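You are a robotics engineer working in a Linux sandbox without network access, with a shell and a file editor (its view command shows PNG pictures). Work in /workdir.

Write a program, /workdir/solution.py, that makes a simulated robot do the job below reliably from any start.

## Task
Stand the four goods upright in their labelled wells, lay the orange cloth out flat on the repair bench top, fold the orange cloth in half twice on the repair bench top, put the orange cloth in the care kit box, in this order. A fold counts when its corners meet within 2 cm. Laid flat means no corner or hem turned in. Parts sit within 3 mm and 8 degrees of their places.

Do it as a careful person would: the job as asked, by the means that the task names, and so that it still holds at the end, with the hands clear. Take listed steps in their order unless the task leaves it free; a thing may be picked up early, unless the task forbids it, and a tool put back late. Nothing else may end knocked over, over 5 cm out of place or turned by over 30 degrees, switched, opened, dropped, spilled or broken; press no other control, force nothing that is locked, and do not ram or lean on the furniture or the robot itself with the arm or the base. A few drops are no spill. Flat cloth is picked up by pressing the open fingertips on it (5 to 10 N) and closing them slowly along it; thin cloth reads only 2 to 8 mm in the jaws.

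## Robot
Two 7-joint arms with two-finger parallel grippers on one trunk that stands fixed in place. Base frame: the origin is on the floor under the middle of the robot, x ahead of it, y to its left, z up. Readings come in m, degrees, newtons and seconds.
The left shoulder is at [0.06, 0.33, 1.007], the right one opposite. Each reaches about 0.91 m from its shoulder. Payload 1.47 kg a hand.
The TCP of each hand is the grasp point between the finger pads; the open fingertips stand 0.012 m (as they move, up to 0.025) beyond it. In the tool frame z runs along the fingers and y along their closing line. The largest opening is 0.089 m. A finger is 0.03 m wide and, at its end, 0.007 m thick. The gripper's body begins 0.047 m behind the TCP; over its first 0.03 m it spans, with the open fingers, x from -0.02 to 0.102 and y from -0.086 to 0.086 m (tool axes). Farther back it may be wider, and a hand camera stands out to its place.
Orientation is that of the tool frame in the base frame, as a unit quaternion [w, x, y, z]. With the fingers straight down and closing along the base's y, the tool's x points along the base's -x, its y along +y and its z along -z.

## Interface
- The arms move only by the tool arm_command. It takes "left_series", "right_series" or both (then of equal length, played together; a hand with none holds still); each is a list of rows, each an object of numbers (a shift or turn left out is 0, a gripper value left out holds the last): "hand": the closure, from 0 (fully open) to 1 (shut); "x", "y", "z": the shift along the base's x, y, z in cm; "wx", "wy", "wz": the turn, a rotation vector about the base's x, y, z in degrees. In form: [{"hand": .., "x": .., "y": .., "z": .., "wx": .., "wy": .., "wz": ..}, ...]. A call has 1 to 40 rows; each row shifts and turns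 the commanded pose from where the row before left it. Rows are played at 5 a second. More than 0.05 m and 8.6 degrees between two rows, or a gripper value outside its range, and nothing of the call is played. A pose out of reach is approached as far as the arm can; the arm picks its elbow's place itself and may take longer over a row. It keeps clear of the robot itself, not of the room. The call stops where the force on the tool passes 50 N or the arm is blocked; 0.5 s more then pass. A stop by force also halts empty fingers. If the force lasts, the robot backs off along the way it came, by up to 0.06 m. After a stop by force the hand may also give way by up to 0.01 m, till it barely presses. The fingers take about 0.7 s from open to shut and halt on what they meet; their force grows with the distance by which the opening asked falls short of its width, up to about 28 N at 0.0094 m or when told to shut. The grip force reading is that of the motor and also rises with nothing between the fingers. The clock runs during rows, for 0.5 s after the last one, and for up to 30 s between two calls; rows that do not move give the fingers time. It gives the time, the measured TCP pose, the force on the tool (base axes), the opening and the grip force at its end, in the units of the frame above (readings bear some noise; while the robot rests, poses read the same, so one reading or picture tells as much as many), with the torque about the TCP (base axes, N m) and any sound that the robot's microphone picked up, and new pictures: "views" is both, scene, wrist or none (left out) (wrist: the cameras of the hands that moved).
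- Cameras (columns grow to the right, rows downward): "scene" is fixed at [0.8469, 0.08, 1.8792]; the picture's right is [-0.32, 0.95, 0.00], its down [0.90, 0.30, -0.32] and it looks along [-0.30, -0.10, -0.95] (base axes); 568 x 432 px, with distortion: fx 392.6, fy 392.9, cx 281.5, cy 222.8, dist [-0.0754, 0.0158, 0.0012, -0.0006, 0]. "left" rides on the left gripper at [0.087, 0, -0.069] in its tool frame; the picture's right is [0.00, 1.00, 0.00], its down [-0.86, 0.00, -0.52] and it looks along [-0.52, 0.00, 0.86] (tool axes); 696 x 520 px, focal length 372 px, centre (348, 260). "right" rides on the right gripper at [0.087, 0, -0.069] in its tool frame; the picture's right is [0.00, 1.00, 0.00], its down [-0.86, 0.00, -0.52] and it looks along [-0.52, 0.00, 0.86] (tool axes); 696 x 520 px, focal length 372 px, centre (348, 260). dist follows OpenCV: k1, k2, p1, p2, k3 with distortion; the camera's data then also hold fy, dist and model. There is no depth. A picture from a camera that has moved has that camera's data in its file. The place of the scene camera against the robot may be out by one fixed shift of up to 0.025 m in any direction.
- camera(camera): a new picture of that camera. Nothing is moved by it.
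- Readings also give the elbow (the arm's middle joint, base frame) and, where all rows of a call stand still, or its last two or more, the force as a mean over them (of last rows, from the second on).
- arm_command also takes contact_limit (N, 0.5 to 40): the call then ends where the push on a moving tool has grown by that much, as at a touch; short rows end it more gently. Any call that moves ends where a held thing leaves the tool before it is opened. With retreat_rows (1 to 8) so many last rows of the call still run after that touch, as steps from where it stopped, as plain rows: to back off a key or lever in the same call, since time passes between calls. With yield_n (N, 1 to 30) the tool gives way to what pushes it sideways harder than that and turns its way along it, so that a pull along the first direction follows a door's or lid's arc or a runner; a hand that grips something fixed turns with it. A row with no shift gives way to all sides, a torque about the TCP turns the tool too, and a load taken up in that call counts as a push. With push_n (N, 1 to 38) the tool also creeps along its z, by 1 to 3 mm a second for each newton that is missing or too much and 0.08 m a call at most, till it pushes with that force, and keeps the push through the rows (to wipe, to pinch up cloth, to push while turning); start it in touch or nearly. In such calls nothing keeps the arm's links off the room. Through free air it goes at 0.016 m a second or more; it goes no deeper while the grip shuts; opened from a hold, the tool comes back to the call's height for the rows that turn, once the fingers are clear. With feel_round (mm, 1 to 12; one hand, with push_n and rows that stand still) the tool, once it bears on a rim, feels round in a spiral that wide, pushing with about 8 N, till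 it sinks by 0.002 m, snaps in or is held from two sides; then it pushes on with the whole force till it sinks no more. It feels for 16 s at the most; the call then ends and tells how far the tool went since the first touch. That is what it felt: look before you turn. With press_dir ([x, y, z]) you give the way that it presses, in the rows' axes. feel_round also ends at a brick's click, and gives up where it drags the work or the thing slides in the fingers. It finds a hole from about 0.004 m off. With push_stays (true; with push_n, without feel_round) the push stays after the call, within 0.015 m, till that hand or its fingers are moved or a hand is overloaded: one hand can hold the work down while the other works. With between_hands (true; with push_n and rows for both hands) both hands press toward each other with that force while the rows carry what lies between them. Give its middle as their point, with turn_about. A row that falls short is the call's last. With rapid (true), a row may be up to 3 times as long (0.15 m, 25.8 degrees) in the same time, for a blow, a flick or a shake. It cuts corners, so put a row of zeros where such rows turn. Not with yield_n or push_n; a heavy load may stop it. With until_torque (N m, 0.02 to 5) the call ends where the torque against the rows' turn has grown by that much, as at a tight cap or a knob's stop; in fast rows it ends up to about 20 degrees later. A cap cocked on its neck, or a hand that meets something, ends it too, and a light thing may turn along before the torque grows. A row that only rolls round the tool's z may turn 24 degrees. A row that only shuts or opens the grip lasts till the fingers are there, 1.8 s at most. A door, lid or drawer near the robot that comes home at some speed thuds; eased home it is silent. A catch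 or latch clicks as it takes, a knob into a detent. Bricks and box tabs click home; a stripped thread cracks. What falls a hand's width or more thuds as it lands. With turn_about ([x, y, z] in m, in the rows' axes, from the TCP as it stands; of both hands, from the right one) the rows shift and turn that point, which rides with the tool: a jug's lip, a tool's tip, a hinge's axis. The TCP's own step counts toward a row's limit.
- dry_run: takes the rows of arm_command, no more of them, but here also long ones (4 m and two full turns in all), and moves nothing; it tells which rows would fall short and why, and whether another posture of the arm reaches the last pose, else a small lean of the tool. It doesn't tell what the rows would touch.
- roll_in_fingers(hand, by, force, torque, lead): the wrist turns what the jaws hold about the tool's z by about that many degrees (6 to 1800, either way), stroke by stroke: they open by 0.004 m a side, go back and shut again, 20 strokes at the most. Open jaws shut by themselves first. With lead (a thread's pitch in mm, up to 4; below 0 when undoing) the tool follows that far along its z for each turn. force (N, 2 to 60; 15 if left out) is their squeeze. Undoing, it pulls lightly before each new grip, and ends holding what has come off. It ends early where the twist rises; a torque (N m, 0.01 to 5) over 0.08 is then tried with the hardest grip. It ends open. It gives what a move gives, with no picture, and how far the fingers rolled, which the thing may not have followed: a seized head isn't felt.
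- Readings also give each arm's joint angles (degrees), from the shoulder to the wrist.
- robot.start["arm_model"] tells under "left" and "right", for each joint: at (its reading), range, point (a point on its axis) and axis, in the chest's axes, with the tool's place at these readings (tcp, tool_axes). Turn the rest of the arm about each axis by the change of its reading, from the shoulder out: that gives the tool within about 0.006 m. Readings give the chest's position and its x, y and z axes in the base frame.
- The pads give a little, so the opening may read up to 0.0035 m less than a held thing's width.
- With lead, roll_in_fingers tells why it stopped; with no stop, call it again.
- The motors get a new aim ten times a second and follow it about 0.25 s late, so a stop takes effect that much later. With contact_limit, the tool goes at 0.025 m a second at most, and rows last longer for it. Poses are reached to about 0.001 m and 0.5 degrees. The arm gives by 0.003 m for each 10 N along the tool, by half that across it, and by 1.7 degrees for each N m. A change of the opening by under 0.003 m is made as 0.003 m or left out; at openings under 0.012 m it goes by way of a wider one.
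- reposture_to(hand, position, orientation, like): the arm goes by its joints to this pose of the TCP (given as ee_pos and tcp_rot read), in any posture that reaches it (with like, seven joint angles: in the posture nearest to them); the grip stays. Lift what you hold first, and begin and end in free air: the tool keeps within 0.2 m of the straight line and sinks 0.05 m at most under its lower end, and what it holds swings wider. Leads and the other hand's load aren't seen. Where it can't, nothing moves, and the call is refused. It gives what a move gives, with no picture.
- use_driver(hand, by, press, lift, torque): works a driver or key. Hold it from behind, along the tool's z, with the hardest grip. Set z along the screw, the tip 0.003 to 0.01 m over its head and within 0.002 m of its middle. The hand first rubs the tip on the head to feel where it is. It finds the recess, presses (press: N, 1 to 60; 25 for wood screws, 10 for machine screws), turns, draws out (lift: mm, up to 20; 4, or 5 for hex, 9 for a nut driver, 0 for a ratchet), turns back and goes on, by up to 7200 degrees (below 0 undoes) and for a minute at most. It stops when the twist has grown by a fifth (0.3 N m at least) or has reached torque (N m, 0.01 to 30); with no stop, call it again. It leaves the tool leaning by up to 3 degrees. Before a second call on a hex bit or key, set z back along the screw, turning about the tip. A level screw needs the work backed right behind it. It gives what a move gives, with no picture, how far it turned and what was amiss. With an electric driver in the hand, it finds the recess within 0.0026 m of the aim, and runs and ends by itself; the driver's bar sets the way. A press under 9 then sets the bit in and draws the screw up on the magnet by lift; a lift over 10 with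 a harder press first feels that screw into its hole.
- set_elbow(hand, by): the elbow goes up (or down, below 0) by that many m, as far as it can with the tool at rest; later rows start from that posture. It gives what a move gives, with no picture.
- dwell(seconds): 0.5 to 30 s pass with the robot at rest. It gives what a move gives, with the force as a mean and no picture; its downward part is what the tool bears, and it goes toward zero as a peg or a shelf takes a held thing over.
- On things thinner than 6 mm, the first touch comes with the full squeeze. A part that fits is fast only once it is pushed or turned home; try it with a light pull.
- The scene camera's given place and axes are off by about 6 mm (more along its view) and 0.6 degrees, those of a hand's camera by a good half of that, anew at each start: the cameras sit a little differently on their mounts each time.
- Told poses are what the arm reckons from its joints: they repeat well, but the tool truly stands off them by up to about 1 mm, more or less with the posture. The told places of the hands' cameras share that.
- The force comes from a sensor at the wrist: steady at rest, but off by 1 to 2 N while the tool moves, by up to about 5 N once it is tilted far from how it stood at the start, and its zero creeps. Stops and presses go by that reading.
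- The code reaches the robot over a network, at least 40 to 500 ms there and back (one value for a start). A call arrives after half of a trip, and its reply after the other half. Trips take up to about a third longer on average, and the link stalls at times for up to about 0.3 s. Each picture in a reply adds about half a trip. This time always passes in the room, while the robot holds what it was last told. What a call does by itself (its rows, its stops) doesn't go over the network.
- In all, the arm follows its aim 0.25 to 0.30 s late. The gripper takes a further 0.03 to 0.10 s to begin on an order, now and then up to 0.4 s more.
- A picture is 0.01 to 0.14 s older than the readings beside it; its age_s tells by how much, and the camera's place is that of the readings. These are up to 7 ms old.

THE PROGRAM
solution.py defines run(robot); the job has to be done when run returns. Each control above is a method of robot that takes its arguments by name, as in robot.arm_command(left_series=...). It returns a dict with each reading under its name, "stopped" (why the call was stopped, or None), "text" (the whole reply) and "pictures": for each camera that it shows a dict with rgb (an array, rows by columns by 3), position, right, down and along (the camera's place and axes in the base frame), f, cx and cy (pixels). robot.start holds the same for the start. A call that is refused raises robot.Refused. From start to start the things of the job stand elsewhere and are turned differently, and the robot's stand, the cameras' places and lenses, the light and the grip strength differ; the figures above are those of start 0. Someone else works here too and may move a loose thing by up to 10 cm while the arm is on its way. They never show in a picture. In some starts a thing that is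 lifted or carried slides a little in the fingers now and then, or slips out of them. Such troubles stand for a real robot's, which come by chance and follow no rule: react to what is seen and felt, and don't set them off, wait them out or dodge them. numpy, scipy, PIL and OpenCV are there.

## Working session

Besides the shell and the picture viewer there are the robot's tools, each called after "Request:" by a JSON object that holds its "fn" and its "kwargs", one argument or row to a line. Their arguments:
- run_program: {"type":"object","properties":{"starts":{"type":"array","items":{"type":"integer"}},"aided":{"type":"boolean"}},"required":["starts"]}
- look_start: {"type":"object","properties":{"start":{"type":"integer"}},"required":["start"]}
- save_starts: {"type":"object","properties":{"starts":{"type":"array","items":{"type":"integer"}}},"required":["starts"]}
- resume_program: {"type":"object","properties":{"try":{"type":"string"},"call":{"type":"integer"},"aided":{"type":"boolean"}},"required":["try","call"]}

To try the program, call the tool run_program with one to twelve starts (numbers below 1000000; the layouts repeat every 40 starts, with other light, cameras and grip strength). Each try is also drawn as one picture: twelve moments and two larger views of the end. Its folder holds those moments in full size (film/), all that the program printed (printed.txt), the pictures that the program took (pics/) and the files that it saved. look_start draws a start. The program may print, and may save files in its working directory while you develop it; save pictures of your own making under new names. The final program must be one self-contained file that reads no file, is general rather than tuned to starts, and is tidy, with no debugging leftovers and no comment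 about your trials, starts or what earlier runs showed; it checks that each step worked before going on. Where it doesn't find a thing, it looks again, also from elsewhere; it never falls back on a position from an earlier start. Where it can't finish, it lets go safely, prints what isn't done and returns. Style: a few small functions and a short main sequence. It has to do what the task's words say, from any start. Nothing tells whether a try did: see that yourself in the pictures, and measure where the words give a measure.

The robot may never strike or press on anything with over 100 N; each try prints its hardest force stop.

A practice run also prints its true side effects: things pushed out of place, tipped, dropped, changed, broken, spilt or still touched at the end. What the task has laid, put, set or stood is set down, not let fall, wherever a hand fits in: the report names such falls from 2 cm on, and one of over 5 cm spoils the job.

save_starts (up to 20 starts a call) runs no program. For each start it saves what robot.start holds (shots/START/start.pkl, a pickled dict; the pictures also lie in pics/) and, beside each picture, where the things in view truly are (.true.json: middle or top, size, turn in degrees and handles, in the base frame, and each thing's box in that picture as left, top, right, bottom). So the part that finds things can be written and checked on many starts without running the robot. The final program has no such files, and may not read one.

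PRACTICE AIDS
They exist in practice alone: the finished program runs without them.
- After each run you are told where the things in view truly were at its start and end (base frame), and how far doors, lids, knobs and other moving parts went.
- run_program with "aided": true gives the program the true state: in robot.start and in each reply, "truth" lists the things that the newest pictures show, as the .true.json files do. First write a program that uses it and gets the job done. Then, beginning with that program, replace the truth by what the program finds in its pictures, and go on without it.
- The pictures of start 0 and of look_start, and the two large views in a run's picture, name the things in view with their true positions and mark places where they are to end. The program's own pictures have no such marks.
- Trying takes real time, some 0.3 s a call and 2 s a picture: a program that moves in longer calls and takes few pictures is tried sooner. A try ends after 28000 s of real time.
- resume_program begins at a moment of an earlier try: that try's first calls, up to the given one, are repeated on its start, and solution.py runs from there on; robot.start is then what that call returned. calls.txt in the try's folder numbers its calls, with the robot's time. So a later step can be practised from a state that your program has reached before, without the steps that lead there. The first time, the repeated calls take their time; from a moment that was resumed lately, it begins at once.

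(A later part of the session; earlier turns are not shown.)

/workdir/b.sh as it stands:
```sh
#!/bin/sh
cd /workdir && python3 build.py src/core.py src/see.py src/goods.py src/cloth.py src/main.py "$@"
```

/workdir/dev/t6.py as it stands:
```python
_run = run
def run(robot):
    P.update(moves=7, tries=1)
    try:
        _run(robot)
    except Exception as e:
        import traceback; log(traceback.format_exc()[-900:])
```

```bash
cd /workdir && sed -n 416,500p src/cloth.py; cat dev/dbg.py; cat dev/params.txt
```

```text
def lay_flat(rig, bench, outline):
    """Opens the cloth out till it is nearly square, then strokes it for as long as that enlarges it."""
    least = 0.88 * SIDE ** 2
    for _ in range(P['moves']):
        if area(outline) > least:
            least = area(outline) + 0.02 * SIDE ** 2
            stroke_corners(rig, bench, outline)
        else:
            least = 0.88 * SIDE ** 2
            open_out(rig, bench, outline)
        outline = look_at_cloth(rig, bench)
        if has_shape(outline, 0):
            return
    raise Trouble('the cloth does not come flat')


# ---------------------------------------------------------------- folding and packing the cloth

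ARCH = ((0.4, 0.09), (0.6, 0.09), (0.92, 0.044), (1, 0.022))     # (part of the way, height) of a fold


def offer_side(rig, bench, quad, y):
    """Slides the cloth till the side between its first two corners juts over the edge; returns its corners there."""
    overhang, twist = OVERHANG[bench.folds], wrap(90 - bearing(quad[0] - quad[1]))
    if abs(twist) > 20:
        slide(rig, quad.mean(0), np.array([FRONT + 0.02 + sides(quad)[1] / 2, y]), twist)
        quad = quadrilateral(look_at_cloth(rig, bench))
    lengths = sides(quad)[::-2]
    for _ in range(3):
        draw_to_edge(rig, quad[:2], overhang, y)
        quad = quadrilateral(look_at_cloth(rig, bench))
        quad[:2, 0] = quad[:1:-1, 0] - lengths
        log('there', quad)  #D
        if abs(quad[:2, 0] - FRONT + overhang).max() < 0.007:
            return quad
    raise Trouble('the cloth does not slide to the edge')


def fold(rig, bench, outline):
    """Both hands take a short side by its ends and lay it on the other one; tells whether they kept hold of it."""
    quad = quadrilateral(outline)
    quad = offer_side(rig, bench, np.roll(quad, int(sides(quad)[0] > 1.4 * sides(quad)[1]), 0), min(0, bench.lane - 0.04 + 0.06 * bench.folds))
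    grip_overhang(rig, {h: corner[1] - 0.018 * SIGN[h] for h, corner in zip(HANDS, quad)})
    starts, inward = np.array([rig.tip(h)[:2] for h in HANDS]), (5, 22)[bench.folds]
    ends = np.c_[quad[:1:-1, 0] + quad[:2, 0] - FRONT + P['over'][bench.folds], starts[:, 1] + np.mean(quad[2:, 1] - quad[:2, 1])]
    rig.move({h: [edgewise(rig, h, above(start + part * (end - start), z), 10 - 20 * part, 35 + part * (inward - 35)) for part, z in ARCH]
              for h, start, end in zip(HANDS, starts, ends)}, step=0.02)
    return lay_edge(rig, ends, inward)


def pack(rig, bench, outline):
    """The left hand grips the last fold over the bench's edge and draws the cloth into the box over its side wall."""
    look_for_box(rig, bench)
    quad = offer_side(rig, bench, quadrilateral(outline), bench.box[1] - 0.24)
    grip_overhang(rig, {'left': quad[:2, 1].mean()})
    middle, ready, yaw = quad.mean(0), in_box(bench.box, (-0.038, -0.22)), bench.box[2] - 90
    way = [(middle + part * (ready - middle) - (middle[0] - FRONT) * heading(part * yaw), 0.04, part * yaw) for part in (0.25, 0.5, 0.75, 1)]
    way += [(in_box(bench.box, (-0.038, y)), z, yaw) for y, z in ((-0.13, 0.07), (-0.04, 0.06), (0.055, 0.03))]
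    rig.move({'left': [rig.reaching('left', above(xy, z), back + 90, 38 * heading(yaw)) for xy, z, back in way]}, step=0.014)
    log_cloth(rig, 'at', ['left']); log('q', rig.last['left_joint angles'])  #D
    rig.grip(['left'], 0.02)
    rig.shift('left', -0.07 * rig.pose('left')[1][:, 2], step=0.015, slack=0.05)
    rise(rig, ['left'], 0.15)


def is_packed(bench, outline):
    local = (outline - bench.box[:2]) @ turn(UP * bench.box[2])[:2, :2]
    return np.abs(local - (-0.035, 0)).max() < 0.103


def fold_and_pack_cloth(rig, bench):
    """Looks at the cloth after every move and goes on from what it sees; a bad fold is spread out again."""
    rig.rest = {h: rig.reaching(h, above((0.6, bench.lane + 0.33 * SIGN[h]), 0.3), 0) for h in HANDS}
    bench.clutter, folded = np.zeros((0, 3)), False
    for _ in range(12):
        outline = look_at_cloth(rig, bench)
        possible = [0] if bench.folds is None else [bench.folds + bool(folded), bench.folds, 0]
        bench.folds = next((n for n in possible if has_shape(outline, n)), None)
        if bench.folds == 2 and is_packed(bench, outline):
            return
        if P['stop'] and bench.folds is None and len(possible) > 1: return  #D
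        folded = {None: lay_flat, 0: fold, 1: fold, 2: pack}[bench.folds](rig, bench, outline)
    raise Trouble('the cloth does not come right')
import time as _time, json as _json
_T0=_time.time(); _N=[0]; _RIG=[None]
def _fmt(a):
    if isinstance(a,(np.ndarray,list,tuple)):
        try: return str(np.round(np.array(a,float),4).tolist())
        except Exception: return str(a)
    if isinstance(a,(float,np.floating)): return '%.4f'%a
    return str(a)
def log(*a):
    t=_RIG[0].last.get('time_s',0) if _RIG[0] else 0
    with open('log.txt','a') as f: f.write('[c%d t%.0f r%.0f] '%(_N[0],t,_time.time()-_T0)+' '.join(_fmt(x) for x in a)+'\n')
def truth(rig,name):
    for t in rig.last.get('truth') or []:
        if name in t['name']: return t
    return {}
def trace(rig,series,options):
    r=rig.last; _RIG[0]=rig
    with open('trace.txt','a') as f:
        f.write('c%d t%.1f n%d %s '%(_N[0],r['time_s'],max(map(len,series.values())),options)+' '.join('%s %s o%s F%s q%s'%(h[0],r[h+'_ee_pos'],r[h+'_opening'],r[h+'_ft_force'],[int(v) for v in r[h+'_joint angles']]) for h in series)+' '+str(truth(rig,'cloth').get('own_corners',''))+'\n')
    if r['stopped']: log('STOP',r['stopped'][:100])
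    for k in r:
        if 'reach' in k or 'sound' in k or 'short' in k or 'heard' in k: log('NOTE',k,r[k])
class Counted:
    def __init__(s,r):
        s._r=r; s.start=dict(r.start); s.Refused=r.Refused; note_truth(r.start)
        if 'arm_model' not in s.start:
            import pickle; s.start['arm_model']=pickle.load(open('/workdir/shots/0/start.pkl','rb'))['arm_model']
    def __getattr__(s,k):
        f=getattr(s._r,k)
        def g(**kw):
            _N[0]+=1
            r=f(**kw); note_truth(r)
            return r
        return g
def snap(tag,plan,marks=(),lines=(),rig=None,outline=None):
    o=np.ascontiguousarray(plan.rgb.copy())
    px=lambda q:tuple(int(round(v)) for v in ((np.array(q[:2])-plan.low)/plan.step)[::-1])
    for l in lines: cv2.polylines(o,[np.array([px(q) for q in l])],False,(255,255,255),1)
    for q in marks: cv2.drawMarker(o,px(q),(0,255,0),cv2.MARKER_CROSS,10,1)
    if rig is not None:
        c=truth(rig,'cloth')
        for k,q in enumerate(c.get('own_corners',[])):
            cv2.circle(o,px(q),3,(0,255,255),1);cv2.putText(o,str(k),px(q),0,0.5,(0,255,255))
        if c: log(tag,'true',mm(c['own_corners']),'open',c['lies_open'],'top',c['top_z'])
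        _pickle.dump(dict(outline=outline,truth=c,low=plan.low,rgb=cv2.imencode('.png',plan.rgb)[1]),open('o_%03d.pkl'%_N[0],'wb'))
    if o.shape[1]>600: o=o[10:450,130:570]
    cv2.imwrite('o_%03d_%s.png'%(_N[0],tag),o[...,::-1])
import pickle as _pickle
_TR={}
def note_truth(r):
    for t in r.get('truth') or []:
        if 'centre' in t: _TR[t['name']]=dict(t,call=_N[0])
def tr(name):
    return next((t for n,t in _TR.items() if name in n),None)
def keep(rig,hand,pics):
    if _TR: _pickle.dump(dict(pics=pics,truth=dict(_TR),hand=hand),open('look_%03d.pkl'%_N[0],'wb'))
def log_good(rig,good,tag,pose=None):
    pose=pose or good.pose; t=tr(good.name); s='%s %s %.2f'%(tag,good.name,getattr(good,'score',0))
    mm=lambda v:str([round(float(1000*x),1) for x in v])
    if pose is not None:
        mid=pose[0]+pose[1][:,2]*good.length/2
        s+=' tilt %d'%np.degrees(np.arccos(min(1,pose[1][2,2])))
        s+=(' err '+mm(mid-t['centre'])) if t else ' at '+mm(mid)
        if t and not good.round: s+=' yawerr %.1f'%wrap(bearing(pose[1][:,1])-t['yaw'],180)
    if t:
        s+=' true %s tilt %d%s'%(t['centre'],t['tilt'],'' if t['call']==_N[0] else ' OLD')
        b=tr('care kit')
        if b and tag in('over well','touch','felt','released'):
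            d=np.array(t['centre'])-above(in_box(np.r_[b['centre'][:2],b['yaw']+90],good.well),FLOOR+good.length/2)
            if abs(d[:2]).max()<0.03: s+=' WELL '+mm(d)
    if 'sees' not in tag: s+=' o %.4f %.4f F %s'%(rig.opening('left'),rig.opening('right'),rig.force('left'))
    log(s)
_DROP=set()
def fumble(rig,hand,good):
    # practice only: puts the good down tipped over, to exercise the recovery
    if good.name in _DROP and hand=='left':
        _DROP.discard(good.name)
        b=_BENCH[0]; sp=free_spots(rig,b,good); s=sp[int(rig.last['time_s']*10)%len(sp)]
        if int(rig.last['time_s']*10)%3==0: s=in_box(b.box,(-0.035,0))
        carry(rig,hand,rig.reaching(hand,above(s,0.1),*yaw_and_lean(turn([15,-10,0])@rig.pose(hand)[1])),b.obstacles(good))
        rig.grip([hand],OPEN,3); good.pose=None
        raise Trouble('practice drop')
_BENCH=[None]
def mm(a):
    a=np.array(a,float).reshape(-1,3)-[0,0,BENCH_Z]
    return ' '.join('%d,%d,%d'%tuple(np.round(1000*p)) for p in a)
def log_cloth(rig,tag,hands):
    c=truth(rig,'cloth')
    if c: log(tag,mm(c['own_corners']),'| tips',mm([rig.tip(h) for h in hands]),'o',*[rig.opening(h) for h in hands])
P=dict(moves=10,stop=True,over=[0.002,0.006],tries=1)
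import os
START=int(os.getcwd().split('start')[-1].split('_')[0]) if 'start' in os.getcwd() else 0
dict(moves=4)
```

```bash
cd /workdir && cat src/see.py src/goods.py | cut -c1-200
```

```text
# ---------------------------------------------------------------- seeing the box

BOX = np.array([0.139, 0.102])   # half its length and width
RIM = 0.026                     # height of its walls and of the foam with the wells
FLOOR = 0.004


def in_box(box, local):
    """From the axes of a box at (x, y, yaw) to the base's."""
    return box[:2] + np.asarray(local) @ turn(UP * box[2])[:2, :2].T


def box_edges():
    """Points on the light and on the dark side of the edges round the foam, in the box's axes."""
    edges = [((0.139, -0.09), (0.139, 0.09), (-1, 0)), ((0.136, -0.09), (0.136, 0.09), (1, 0)),
             ((0.0793, -0.09), (0.0793, 0.09), (-1, 0)),
             ((0.083, 0.102), (0.13, 0.102), (0, -1)), ((0.083, -0.102), (0.13, -0.102), (0, 1)),
             ((0.083, 0.099), (0.13, 0.099), (0, 1)), ((0.083, -0.099), (0.13, -0.099), (0, -1))]
    return np.array([[np.linspace(a, b, 24) + side * np.array(way) for a, b, way in edges] for side in (0.001, -0.001)])


def rough_box(pic):
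    plan = Plan(pic, (0.3, -0.2), (1.0, 0.8), RIM, 0.003)
    light = np.minimum(plan.rgb.min(2), 170).astype(np.float32)
    grid = np.stack(np.meshgrid(*[0.003 * np.arange(-62, 63)] * 2, indexing='ij'), -1)
    guesses = []
    for yaw in range(-60, 61, 2):
        x, y = np.moveaxis(grid @ turn(UP * yaw)[:2, :2], -1, 0)
        inside = np.minimum(BOX[0] - abs(x), BOX[1] - abs(y))
        pattern = np.float32((inside > 0) & ((x < 0.079) | (inside < 0.005)))
        match = cv2.matchTemplate(light, pattern - cv2.GaussianBlur(pattern, (0, 0), 3), cv2.TM_CCORR)
        _, value, _, corner = cv2.minMaxLoc(match)
        guesses.append((value, *plan.place(np.add(corner, 62)), yaw))
    return np.array(max(guesses)[1:])


def find_box(pic, guess):
    """The box's (x, y, yaw) if it is within a few mm of the guess, else None."""
    points, grey = box_edges(), cv2.GaussianBlur(pic['rgb'].min(2).astype(np.float32), (0, 0), 1)

    def contrast(box):
        uv = project(pic, np.insert(in_box(box, points), 2, BENCH_Z + RIM, -1))
        light, dark = map_coordinates(grey, [uv[..., 1], uv[..., 0]], order=1, cval=np.nan)
        return np.nan_to_num(light - dark)
    shifts = np.arange(-0.0075, 0.008, 0.0015)
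    box = max((guess + d for d in product(shifts, shifts, range(-3, 4))), key=lambda b: contrast(b).mean())
    box = climb(lambda b: contrast(b).mean(), box, np.array([[0.001, 0, 0], [0, 0.001, 0], [0, -0.001, 0.5]]), 3)[1]
    sharp = (contrast(box) > 15).mean(1)
    log('box', box, np.round(sharp, 1))  #D
    return box if min(sharp[:3]) > 0.25 and max(sharp[5:]) > 0.4 else None


def calibrate(rig, hand, pic):
    """Works out how the camera sits on its mount from a picture of the fingertips against a light ground."""
    position, axes = rig.pose(hand)
    tips = position + [axes @ (0.0137, side * (rig.opening(hand) / 2 + 0.0045), fingertip(rig.opening(hand))) for side in (-1, 1)]
    seen = []
    for u, v in project(pic, tips).astype(int) - 32:
        grey = cv2.resize(pic['rgb'][v:v + 64, u:u + 64].mean(2), None, fx=4, fy=4)
        dark = outlines((grey < np.percentile(grey, [3, 70]).mean()).astype(np.uint8))[0]
        top = dark[:, 1].min()
        seen.append([u - 0.375 + dark[dark[:, 1] == top + 12, 0].mean() / 4, v - 0.3 + top / 4])
    error = least_squares(lambda e: (project(remounted(pic, e), tips) - seen).ravel(), np.zeros(4), x_scale=[1, 1, 1, 500]).x
    log('mount', hand, error)  #D
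    if np.abs(error * [1, 1, 1, 0.01]).max() < 0.025:
        rig.mount[hand] = rig.mount[hand] + error


# ---------------------------------------------------------------- seeing the goods

class Good:
    """A stack of bands (top, half thickness, half width, in its colour or not) along its own z, foot at 0."""

    def __init__(self, name, colour, bands, grip, well):
        self.name, self.colour, self.grip, self.well = name, colour, grip, np.array([0.1, well])
        self.length, self.round = bands[-1][0], bands[0][1] == bands[0][2]
        self.half = np.array(next(b[1:3] for b in bands if b[0] > grip))
        self.coloured = [b[3] for b in bands]
        ring = np.clip(heading(np.arange(0, 360, 22.5)).T * (1 if self.round else 1.5), -1, 1)
        self.rings = np.array([np.concatenate([np.insert(ring * b[1:3], 2, z, 1) for z in (low, b[0])])
                               for low, b in zip([0] + [b[0] for b in bands], bands)])
        self.pose = None    # foot and axes, as last seen

    def middle(self):
        return self.pose[0] + self.pose[1][:, 2] * self.length / 2

    def surface(self):
        return self.pose[0] + np.linspace(*np.split(self.rings[:, ::2], 2, 1), 6).reshape(-1, 3) @ self.pose[1].T


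def the_goods():
    return [Good('spray', 'blue', [(0.016, 0.014, 0.014, 0), (0.056, 0.014, 0.014, 1), (0.065, 0.014, 0.014, 0),
                                   (0.08, 0.009, 0.009, 0), (0.096, 0.0085, 0.0085, 1)], 0.05, 0.0775),
            Good('tube', 'green', [(0.026, 0.011, 0.011, 1), (0.062, 0.011, 0.011, 0), (0.082, 0.0115, 0.0115, 1)], 0.056, 0.0339),
            Good('brush', 'red', [(0.064, 0.0063, 0.0063, 1), (0.098, 0.007, 0.007, 0)], 0.05, -0.0038),
            Good('squeegee', 'yellow', [(0.058, 0.0025, 0.026, 1), (0.072, 0.0035, 0.0265, 0)], 0.052, -0.0617)]


def likeness(good, views, pose, hidden):
    """How well the good's coloured bands, less its `hidden` foot, cover that colour in the pictures, from 0 to 1."""
    points, common, either = pose[0] + np.maximum(good.rings, (-1, -1, hidden)) @ pose[1].T, 0, 1
    for pic, mask in views:
        drawn, uv = np.zeros_like(mask), (16 * project(pic, points)).astype(np.int32)
        level = (pic['position'] - pose[0]) @ pose[1][:, 2]
        for k in np.argsort(-abs(good.rings[..., 2].mean(1) - level)):
            cv2.fillConvexPoly(drawn, cv2.convexHull(uv[k]), 255 * good.coloured[k], cv2.LINE_AA, 4)
        common, either = common + cv2.sumElems(cv2.min(drawn, mask))[0], either + cv2.sumElems(cv2.max(drawn, mask))[0]
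    return common / either


def cut_out(pic, mask, point):
    size = int(0.085 * pic['f'] / max((point - pic['position']) @ pic['along'], 0.1))
    u, v = np.maximum(project(pic, point).astype(int) - size, 0)
    return dict(pic, cx=pic['cx'] - u, cy=pic['cy'] - v), mask[v:v + 2 * size, u:u + 2 * size].copy()


def fit_good(good, views, seed):
    """The best (likeness, pose) near the point `seed`: standing, sunk in a socket, lying or, failing those, aslant."""
    sight = np.mean([unit(seed - pic['position']) for pic, _ in views], 0)
    steps = np.diag([0.008, 0.008, 0, 16, 10, 10, 0])    # middle, yaw, pitch, roll, hidden length
    steps[2, :3] = 0.008 * sight

    def pose(p):
        axes = turn(UP * p[3]) @ turn([p[5], 0, 0]) @ turn([0, p[4], 0])
        return p[:3] - axes[:, 2] * good.length / 2, axes

    def search(start, free, halvings):
        return climb(lambda p: likeness(good, views, pose(p), p[6]) - 3 * abs(p[2] - start[2]), start, steps[free], halvings)

    def best(fits):
        return sorted(fits, key=lambda fit: -fit[0])[:3]
    starts = []
    for yaw, pitch, hidden in [*product([0] if good.round else [0, 60, -60], [0], [0, 0.02]), *product(range(0, 360, 60), [90], [0])]:
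        height = BENCH_Z + (good.half[0] if pitch else good.length / 2 + hidden / 4)
        starts.append(np.r_[seed + sight * (height - seed[2]) / sight[2], yaw, pitch, 0, hidden])
    fits = best(search(p, [0, 1, 2, 3], 4) for _, p in best(search(p, [0, 1, 3], 1) for p in starts))
    if fits[0][0] < 0.75:
        fits += [(value - 0.15, p) for value, p in (search(p, range(6), 3) for _, p in fits)]
    value, p = best(fits)[0]
    return value, pose(p)


def right_way_round(good, pics, pose):
    """A lying good of one colour looks alike both ways round; its top is where more is seen beyond that colour."""
    end = good.rings[0, -1, 2]
    beyond = np.array(list(product([0], good.half[1] * np.linspace(-0.6, 0.6, 9), np.linspace(end + 0.003, good.length + 0.006, 20))))

    def contrast(candidate):
        points = candidate[0] + beyond.reshape(9, 20, 3) @ candidate[1].T
        return sum(map_coordinates(pic['rgb'][..., 2], project(pic, points).T[::-1], order=1).mean(1).std() for pic in pics)
    if len(good.rings) > 2 or pose[1][2, 2] > 0.7:
        return pose
    return max(pose, (pose[0] + end * pose[1][:, 2], pose[1] * [1, -1, -1]), key=contrast)


def find_good(good, pics):
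    """The good's pose from pictures taken from different sides, or None."""
    masks = [255 * cv2.morphologyEx(colour_mask(p['rgb'], good.colour), cv2.MORPH_CLOSE, disc(5)) for p in pics]
    heights, layers = (0.01, 0.025, 0.04, 0.055, 0.07), []
    for height in heights:
        plans = [Plan(p, (0.44, -0.7), (0.87, 0.7), height, 0.003) for p in pics]
        shared = np.min([plan.redraw(m) for plan, m in zip(plans, masks)], 0) / 255.0
        layers.append(cv2.GaussianBlur(shared, (0, 0), 3) - cv2.GaussianBlur(shared, (0, 0), 15))
    strength, fits = np.max(layers, 0), [(0.5, None)]
    while strength.max() > 0.1 and len(fits) < 4 and fits[-1][0] < 0.65:
        _, _, _, peak = cv2.minMaxLoc(strength)
        seed = above(plans[0].place(peak), heights[np.argmax([layer[peak[::-1]] for layer in layers])])
        fits.append(fit_good(good, [cut_out(p, m, seed) for p, m in zip(pics, masks)], seed))
        cv2.circle(strength, peak, 18, 0, -1)
    good.score = max([f[0] for f in fits[1:]], default=0)  #D
    pose = max(fits, key=lambda f: f[0])[1]
    return pose and right_way_round(good, pics, pose)
# ---------------------------------------------------------------- looking round

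class Bench:
    """What is known of the things on the bench."""

    def __init__(self):
        self.goods, self.box = the_goods(), None
        self.clutter = np.zeros((0, 3))     # points on the cloth and on the stand
        self.stand_home = None              # (x, y, yaw) where the stand belongs
        self.lane = 0.0                     # y of the middle of the free part of the bench
        self.folds = None                   # how often the cloth is folded; None till it has lain flat

    def obstacles(self, good=None):
        walls = np.clip(heading(np.arange(0, 360, 3)).T * 2, -1, 1) * BOX
        back = np.linspace(above((BACK + 0.01, -0.6), 0.05), above((BACK + 0.01, 0.6), 0.05), 60)
        return np.concatenate([self.clutter, back, np.insert(in_box(self.box, walls), 2, BENCH_Z + RIM, 1)]
                              + [g.surface() for g in self.goods if g is not good and g.pose])

    def seat(self, good):
        return above(in_box(self.box, good.well), FLOOR), turn(UP * self.box[2])

    def is_seated(self, good):
        return (good.pose is not None and good.pose[1][2, 2] > 0.95
                and np.linalg.norm((good.pose[0] - self.seat(good)[0]) / [0.012, 0.012, 0.014]) < 1)


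def look_for_box(rig, bench, opening=OPEN):
    """Finds the box from above; goods that stood in it are taken to have moved with it."""
    seated = [good for good in bench.goods if bench.is_seated(good)]
    for y in (0.28 if bench.box is None else bench.box[1], 0.1, 0.45):
        pic = rig.view('left', (0.64, y), 0.33, 0, 28, opening)
        box = find_box(pic, rough_box(pic))
        if box is not None:
            bench.box = box
            for good in seated:
                good.pose = bench.seat(good)
            return
    raise Trouble('the box is not in view')


def check_cameras(rig, bench):
    """Calibrates both hand cameras over the white floor of the box."""
    look_for_box(rig, bench)
    for hand in HANDS:
        spot = in_box(bench.box, (-0.045, 0))
        yaw = rig.azimuth(hand, spot)
        low = rig.reaching(hand, above(spot - 0.02 * heading(yaw), 0.06), yaw, 31 * heading(yaw))
        rig.move({hand: [rig.raised(hand, low, 0.14), low]}, opening=0.06)
        calibrate(rig, hand, rig.picture(hand))
        rig.park(hand)


def look_for_clutter(rig, bench):
    """Maps the cloth and the stand from above."""
    plan = Plan(rig.view('right', (0.6, bench.box[1] - 0.36), 0.35, 0, 25), (0.48, -0.7), (0.83, bench.box[1]), 0.005, 0.006)
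    bench.clutter = np.concatenate([
        np.insert(plan.place(np.argwhere(cv2.morphologyEx(colour_mask(plan.rgb, name), cv2.MORPH_OPEN, disc(3)))[:, ::-1]),
                  2, BENCH_Z + height, 1) for name, height in (('orange', 0.06), ('wood', 0.015))])


def look_at(rig, bench, hand, spot, scale=1.0):
    """Two slanting pictures of a spot; notes the goods that they show."""
    far = np.linalg.norm(spot - rig.shoulder[hand][:2]) - 0.15 * scale > 0.4
    pics = [rig.view(hand, spot + scale * (-0.15 if far else 0.07) * heading(yaw), 0.13 * scale, yaw, 45 * far)
            for yaw in rig.azimuth(hand, spot) + SIGN[hand] * np.array([-25, 35])]
    keep(rig, hand, pics)  #D
    for good in bench.goods:
        expected = good.pose and np.linalg.norm(good.middle()[:2] - spot) < 0.02
        if expected or not good.pose:
            good.pose = find_good(good, pics)
            if good.pose or expected: log_good(rig, good, hand[0] + ' sees')  #D


def search(rig, bench):
    """Looks along the bench till all goods are found."""
    for x, dy in [(0.62, -0.55), (0.62, -0.35), (0.62, -0.68), *product((0.72, 0.55), (-0.15, 0.05, -0.35, -0.55, 0.25))]:
        if not all(good.pose for good in bench.goods):
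            look_at(rig, bench, 'left' if dy > -0.3 else 'right', np.array([x, bench.box[1] + dy]), 1.4)


# ---------------------------------------------------------------- planning a move of a good

def gripper_parts(opening):
    """Boxes (low corner, high corner) round one half of the gripper: pad, finger, link, body, plug, camera."""
    y, z = opening / 2, fingertip(opening)
    return np.array([[(-0.015, y, z - 0.012), (0.015, y + 0.007, z)], [(-0.015, y, z - 0.05), (0.015, y + 0.014, z - 0.012)],
                     [(-0.015, y, -0.07), (0.015, y + 0.05, z - 0.055)], [(-0.035, 0, -0.25), (0.035, 0.055, -0.047)],
                     [(-0.057, 0, -0.25), (0, 0.02, -0.078)], [(0.07, 0, -0.25), (0.108, 0.02, -0.063)]])


def clearance(pose, opening, obstacles):
    """The distance from the gripper to the nearest of these points, up to 12 mm."""
    local = (obstacles - pose[0]) @ pose[1]
    local = local[np.abs(local).max(1) < 0.2, None]
    local[..., 1] = abs(local[..., 1])
    parts = gripper_parts(opening)
    return np.linalg.norm(local - np.clip(local, parts[:, 0], parts[:, 1]), axis=2).min(initial=0.012)


def ease(rig, hand, pose, opening, obstacles):
    """How well a pose suits the hand, by the room round the gripper and the posture; -inf if it can't be taken."""
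    position, axes = pose
    yaw, lean = yaw_and_lean(axes)
    ahead = rig.azimuth(hand, position - 0.247 * axes[:, 2])
    if (np.linalg.norm(lean) > 62 or abs(wrap(yaw - ahead)) > 150 or (position + axes @ [0.108, 0, -0.07])[2] < BENCH_Z + 0.02
            or not all(0.3 < rig.stretch(hand, position + rise * UP, axes) < 0.975 for rise in (0, 0.04))):
        return -np.inf
    room = clearance(pose, opening, obstacles)
    strain = (wrap(yaw - ahead) / 100) ** 2 + (np.linalg.norm(lean - 28 * heading(ahead)) / 50) ** 2 + 10 * abs(axes[2, 1])
    return 200 * room - strain if room > 0.001 else -np.inf


def within(frame, pose):
    return frame[0] + frame[1] @ pose[0], frame[1] @ pose[1]


def relative(frame, pose):
    return (pose[0] - frame[0]) @ frame[1], frame[1].T @ pose[1]


def grasps(good, pose):
    """The tool's poses and the widths at which the good can be taken, with the closing line about level."""
    lying = pose[1][2, 2] < 0.9
    for spin, lean in product(range(0, 360, 15 if good.round else 90), (0, 15, 25, 35, 45, 60, 75, 90, 105, 120, -30, -45, -90)):
        axes = attitude(spin, lean * heading(spin))
        position, axes = within(pose, (good.grip * UP - 0.011 * axes[:, 2], axes))
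        width = 2 * good.half[int(spin % 180 == 0)]
        lowest = position[2] + fingertip(width) * axes[2, 2] - abs(axes[2, :2]) @ (0.015, width / 2 + 0.015)
        if abs(axes[2, 1]) < 0.3 and (lean >= 0 or lying):
            yield (position + UP * max(0, BENCH_Z + 0.001 - lowest), axes), width


def free_spots(rig, bench, good):
    """Places on the bench between the arms with room round them."""
    spots = np.array(list(product(np.arange(0.56, 0.8, 0.025), np.arange(-0.3, bench.box[1] - 0.16, 0.025))))
    spots = spots[np.linalg.norm(spots - rig.shoulder['left'][:2], axis=1) < 0.82]
    room = np.linalg.norm(spots[:, None] - bench.obstacles(good)[:, :2], axis=2).min(1)
    spots = spots[room > min(0.065, room.max() - 0.01)]
    return spots[::1 + len(spots) // 12]


def best_move(rig, hands, good, start, goals, obstacles):
    """(hand, tool's pose to pick, width, goal) to take the good from `start` to one of the goals, or None."""
    for hand in hands:
        picks = sorted(((ease(rig, hand, pick, width + 0.016, obstacles), pick, width) for pick, width in grasps(good, start)),
                       key=lambda p: -p[0])
        moves = []
        for first, pick, width in picks:
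            if first > -np.inf and len(moves) < 8:
                hold = relative(start, pick)
                second, goal = max(((ease(rig, hand, within(g, hold), width + 0.006, obstacles), g) for g in goals), key=lambda g: g[0])
                moves += [(first + second, hand, pick, width, goal)] * int(second > -np.inf)
        if moves:
            return max(moves, key=lambda m: m[0])[1:]
    return None


def plan_move(rig, bench, good):
    """The good's next move: into its well, else upright within the left hand's reach, else lying so that it can be raised."""
    obstacles, spots = bench.obstacles(good), free_spots(rig, bench, good)
    foot, axes = bench.seat(good)
    seated = [(foot, axes @ turn(UP * spin)) for spin in range(0, 360, 5 if good.round else 180)]
    standing = [(above(s, 0), turn(UP * (rig.azimuth('left', s) + spin))) for s in spots
                for spin in range(0, 360, 30) if good.round or good.pose[1][2, 2] < 0.9 or spin % 180 == 0]
    move = (best_move(rig, ['left'], good, good.pose, seated, obstacles)
            or best_move(rig, ['right', 'left'], good, good.pose, standing, obstacles))
    for yaw, spot in product((180, 150, 210, 120, 240), spots):
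        if not move:
            lying = above(spot - heading(yaw) * good.length / 2, good.half[0]), turn(UP * yaw) @ turn([0, 90, 0])
            if best_move(rig, HANDS, good, lying, standing, obstacles):
                rolled = [(lying[0], lying[1] @ turn(UP * spin)) for spin in (0, 180)]
                move = best_move(rig, HANDS, good, good.pose, rolled, obstacles)
    return move


# ---------------------------------------------------------------- moving the goods

def lifted(pose, rise):
    return pose[0] + rise * UP, pose[1]


def take(rig, hand, pick, width):
    rig.move({hand: [rig.raised(hand, pick, 0.135)]}, opening=width + 0.016)
    rig.move({hand: [lifted(pick, 0.04), pick]}, contact_limit=6)
    if np.linalg.norm(rig.pose(hand)[0] - pick[0]) > 0.004:
        raise Trouble('the fingers did not get down')
    rig.grip([hand], 0, 2)
    if abs(rig.opening(hand) - width) > 0.004:
        raise Trouble('the fingers hold nothing of the right width')


def carry(rig, hand, pose, obstacles):
    """Takes the held good to a pose, no higher than the things on the way demand."""
    way = np.linspace(rig.tip(hand)[:2], pose[0][:2], 30)
    passed = np.linalg.norm(obstacles[:, None, :2] - way, axis=2).min(1) < 0.08
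    height = obstacles[passed, 2].max(initial=BENCH_Z + RIM) - BENCH_Z + 0.075
    rig.move({hand: [lifted(rig.pose(hand), 0.03), rig.raised(hand, rig.pose(hand), height), rig.raised(hand, pose, height), pose]},
             step=0.035)


def release(rig, hand, wider):
    rig.grip([hand], rig.opening(hand) + wider, 2)
    rig.move({hand: [lifted(rig.pose(hand), 0.04), rig.raised(hand, rig.pose(hand), 0.135)]}, step=0.025, slack=np.inf)


def set_down(rig, hand, pose, obstacles):
    carry(rig, hand, lifted(pose, 0.02), obstacles)
    rig.shift(hand, -0.03 * UP, contact_limit=2.5)
    release(rig, hand, 0.016)


def put_in_well(rig, bench, good, hold, axes):
    """Lowers the held good into its well, feeling for the hole if it meets the rim; tells whether it went in."""
    axes = bench.seat(good)[1].T @ axes

    def over(rise):
        return lifted(within(bench.seat(good), (axes @ hold[0], axes @ hold[1])), rise)
    for attempt in range(2):
        carry(rig, 'left', over(0.04), bench.obstacles(good))
        box = find_box(rig.picture('left'), bench.box)
        if box is not None or attempt:
            break
        look_for_box(rig, bench, opening=None)
    bench.box = bench.box if box is None else box
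    rig.move({'left': [over(0.034)]})
    rig.move({'left': [over(-0.008)]}, contact_limit=3)
    log_good(rig, good, 'touch', within(rig.pose('left'), relative(hold, (np.zeros(3), np.eye(3)))))  #D
    if rig.pose('left')[0][2] > over(0.012)[0][2]:
        rig.command({'left': [{}] * 3}, push_n=5, feel_round=5, press_dir=[0, 0, -1])
        log_good(rig, good, 'felt', within(rig.pose('left'), relative(hold, (np.zeros(3), np.eye(3)))))  #D
    return rig.pose('left')[0][2] < over(0.012)[0][2]


def advance(rig, bench, good, hand):
    """Has a close look at the good and takes it one step nearer to its well."""
    look_at(rig, bench, hand, good.middle()[:2])
    move = good.pose and not bench.is_seated(good) and plan_move(rig, bench, good)
    if not move:
        return
    hand, pick, width, goal = move
    hold, obstacles = relative(good.pose, pick), bench.obstacles(good)
    log('MOVE', good.name, hand, 'pick', pick[0], *yaw_and_lean(pick[1]), 'to', goal[0], *yaw_and_lean(within(goal, hold)[1]))  #D
    rig.park(OTHER[hand])
    take(rig, hand, pick, width)
    fumble(rig, hand, good)  #D
    good.pose, to_well = None, np.allclose(goal[0], bench.seat(good)[0])
    if to_well and put_in_well(rig, bench, good, hold, goal[1]):
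        release(rig, hand, 0.006)
        good.pose = bench.seat(good)
        look_at(rig, bench, hand, good.middle()[:2])
    else:
        if to_well:
            goal = max(((above(s, 0), goal[1]) for s in free_spots(rig, bench, good)),
                       key=lambda pose: ease(rig, hand, within(pose, hold), width, obstacles))
        set_down(rig, hand, within(goal, hold), obstacles)
        good.pose = goal
    log_good(rig, good, 'released')  #D
    rig.park(hand)


def stand_goods(rig, bench):
    """Moves the goods, standing ones first, till all are seen in their wells."""
    look_for_box(rig, bench)
    look_for_clutter(rig, bench)
    search(rig, bench)
    for _ in range(12):
        left = sorted((g for g in bench.goods if g.pose and not bench.is_seated(g)), key=lambda g: g.pose[1][2, 2] < 0.9)
        good, move = next(((g, m) for g in left if (m := plan_move(rig, bench, g))), (None, None))
        if not move:
            bench.clutter[:, 2] = BENCH_Z - 0.01    # no room: let the fingers brush the cloth
            continue
        advance(rig, bench, good, move[0])
        if not good.pose:
            search(rig, bench)
    if missing := [g.name for g in bench.goods if not bench.is_seated(g)]:
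        raise Trouble('not in its well: ' + ', '.join(missing))
```

```bash
cd /workdir && sed -i 's/moves=7/moves=9/' dev/t6.py && ./b.sh dev/t6.py && python3 -c "import ast;ast.parse(open('solution.py').read())" && python3 -m pyflakes solution.py 2>/dev/null | head
```

```text
(no output)
```

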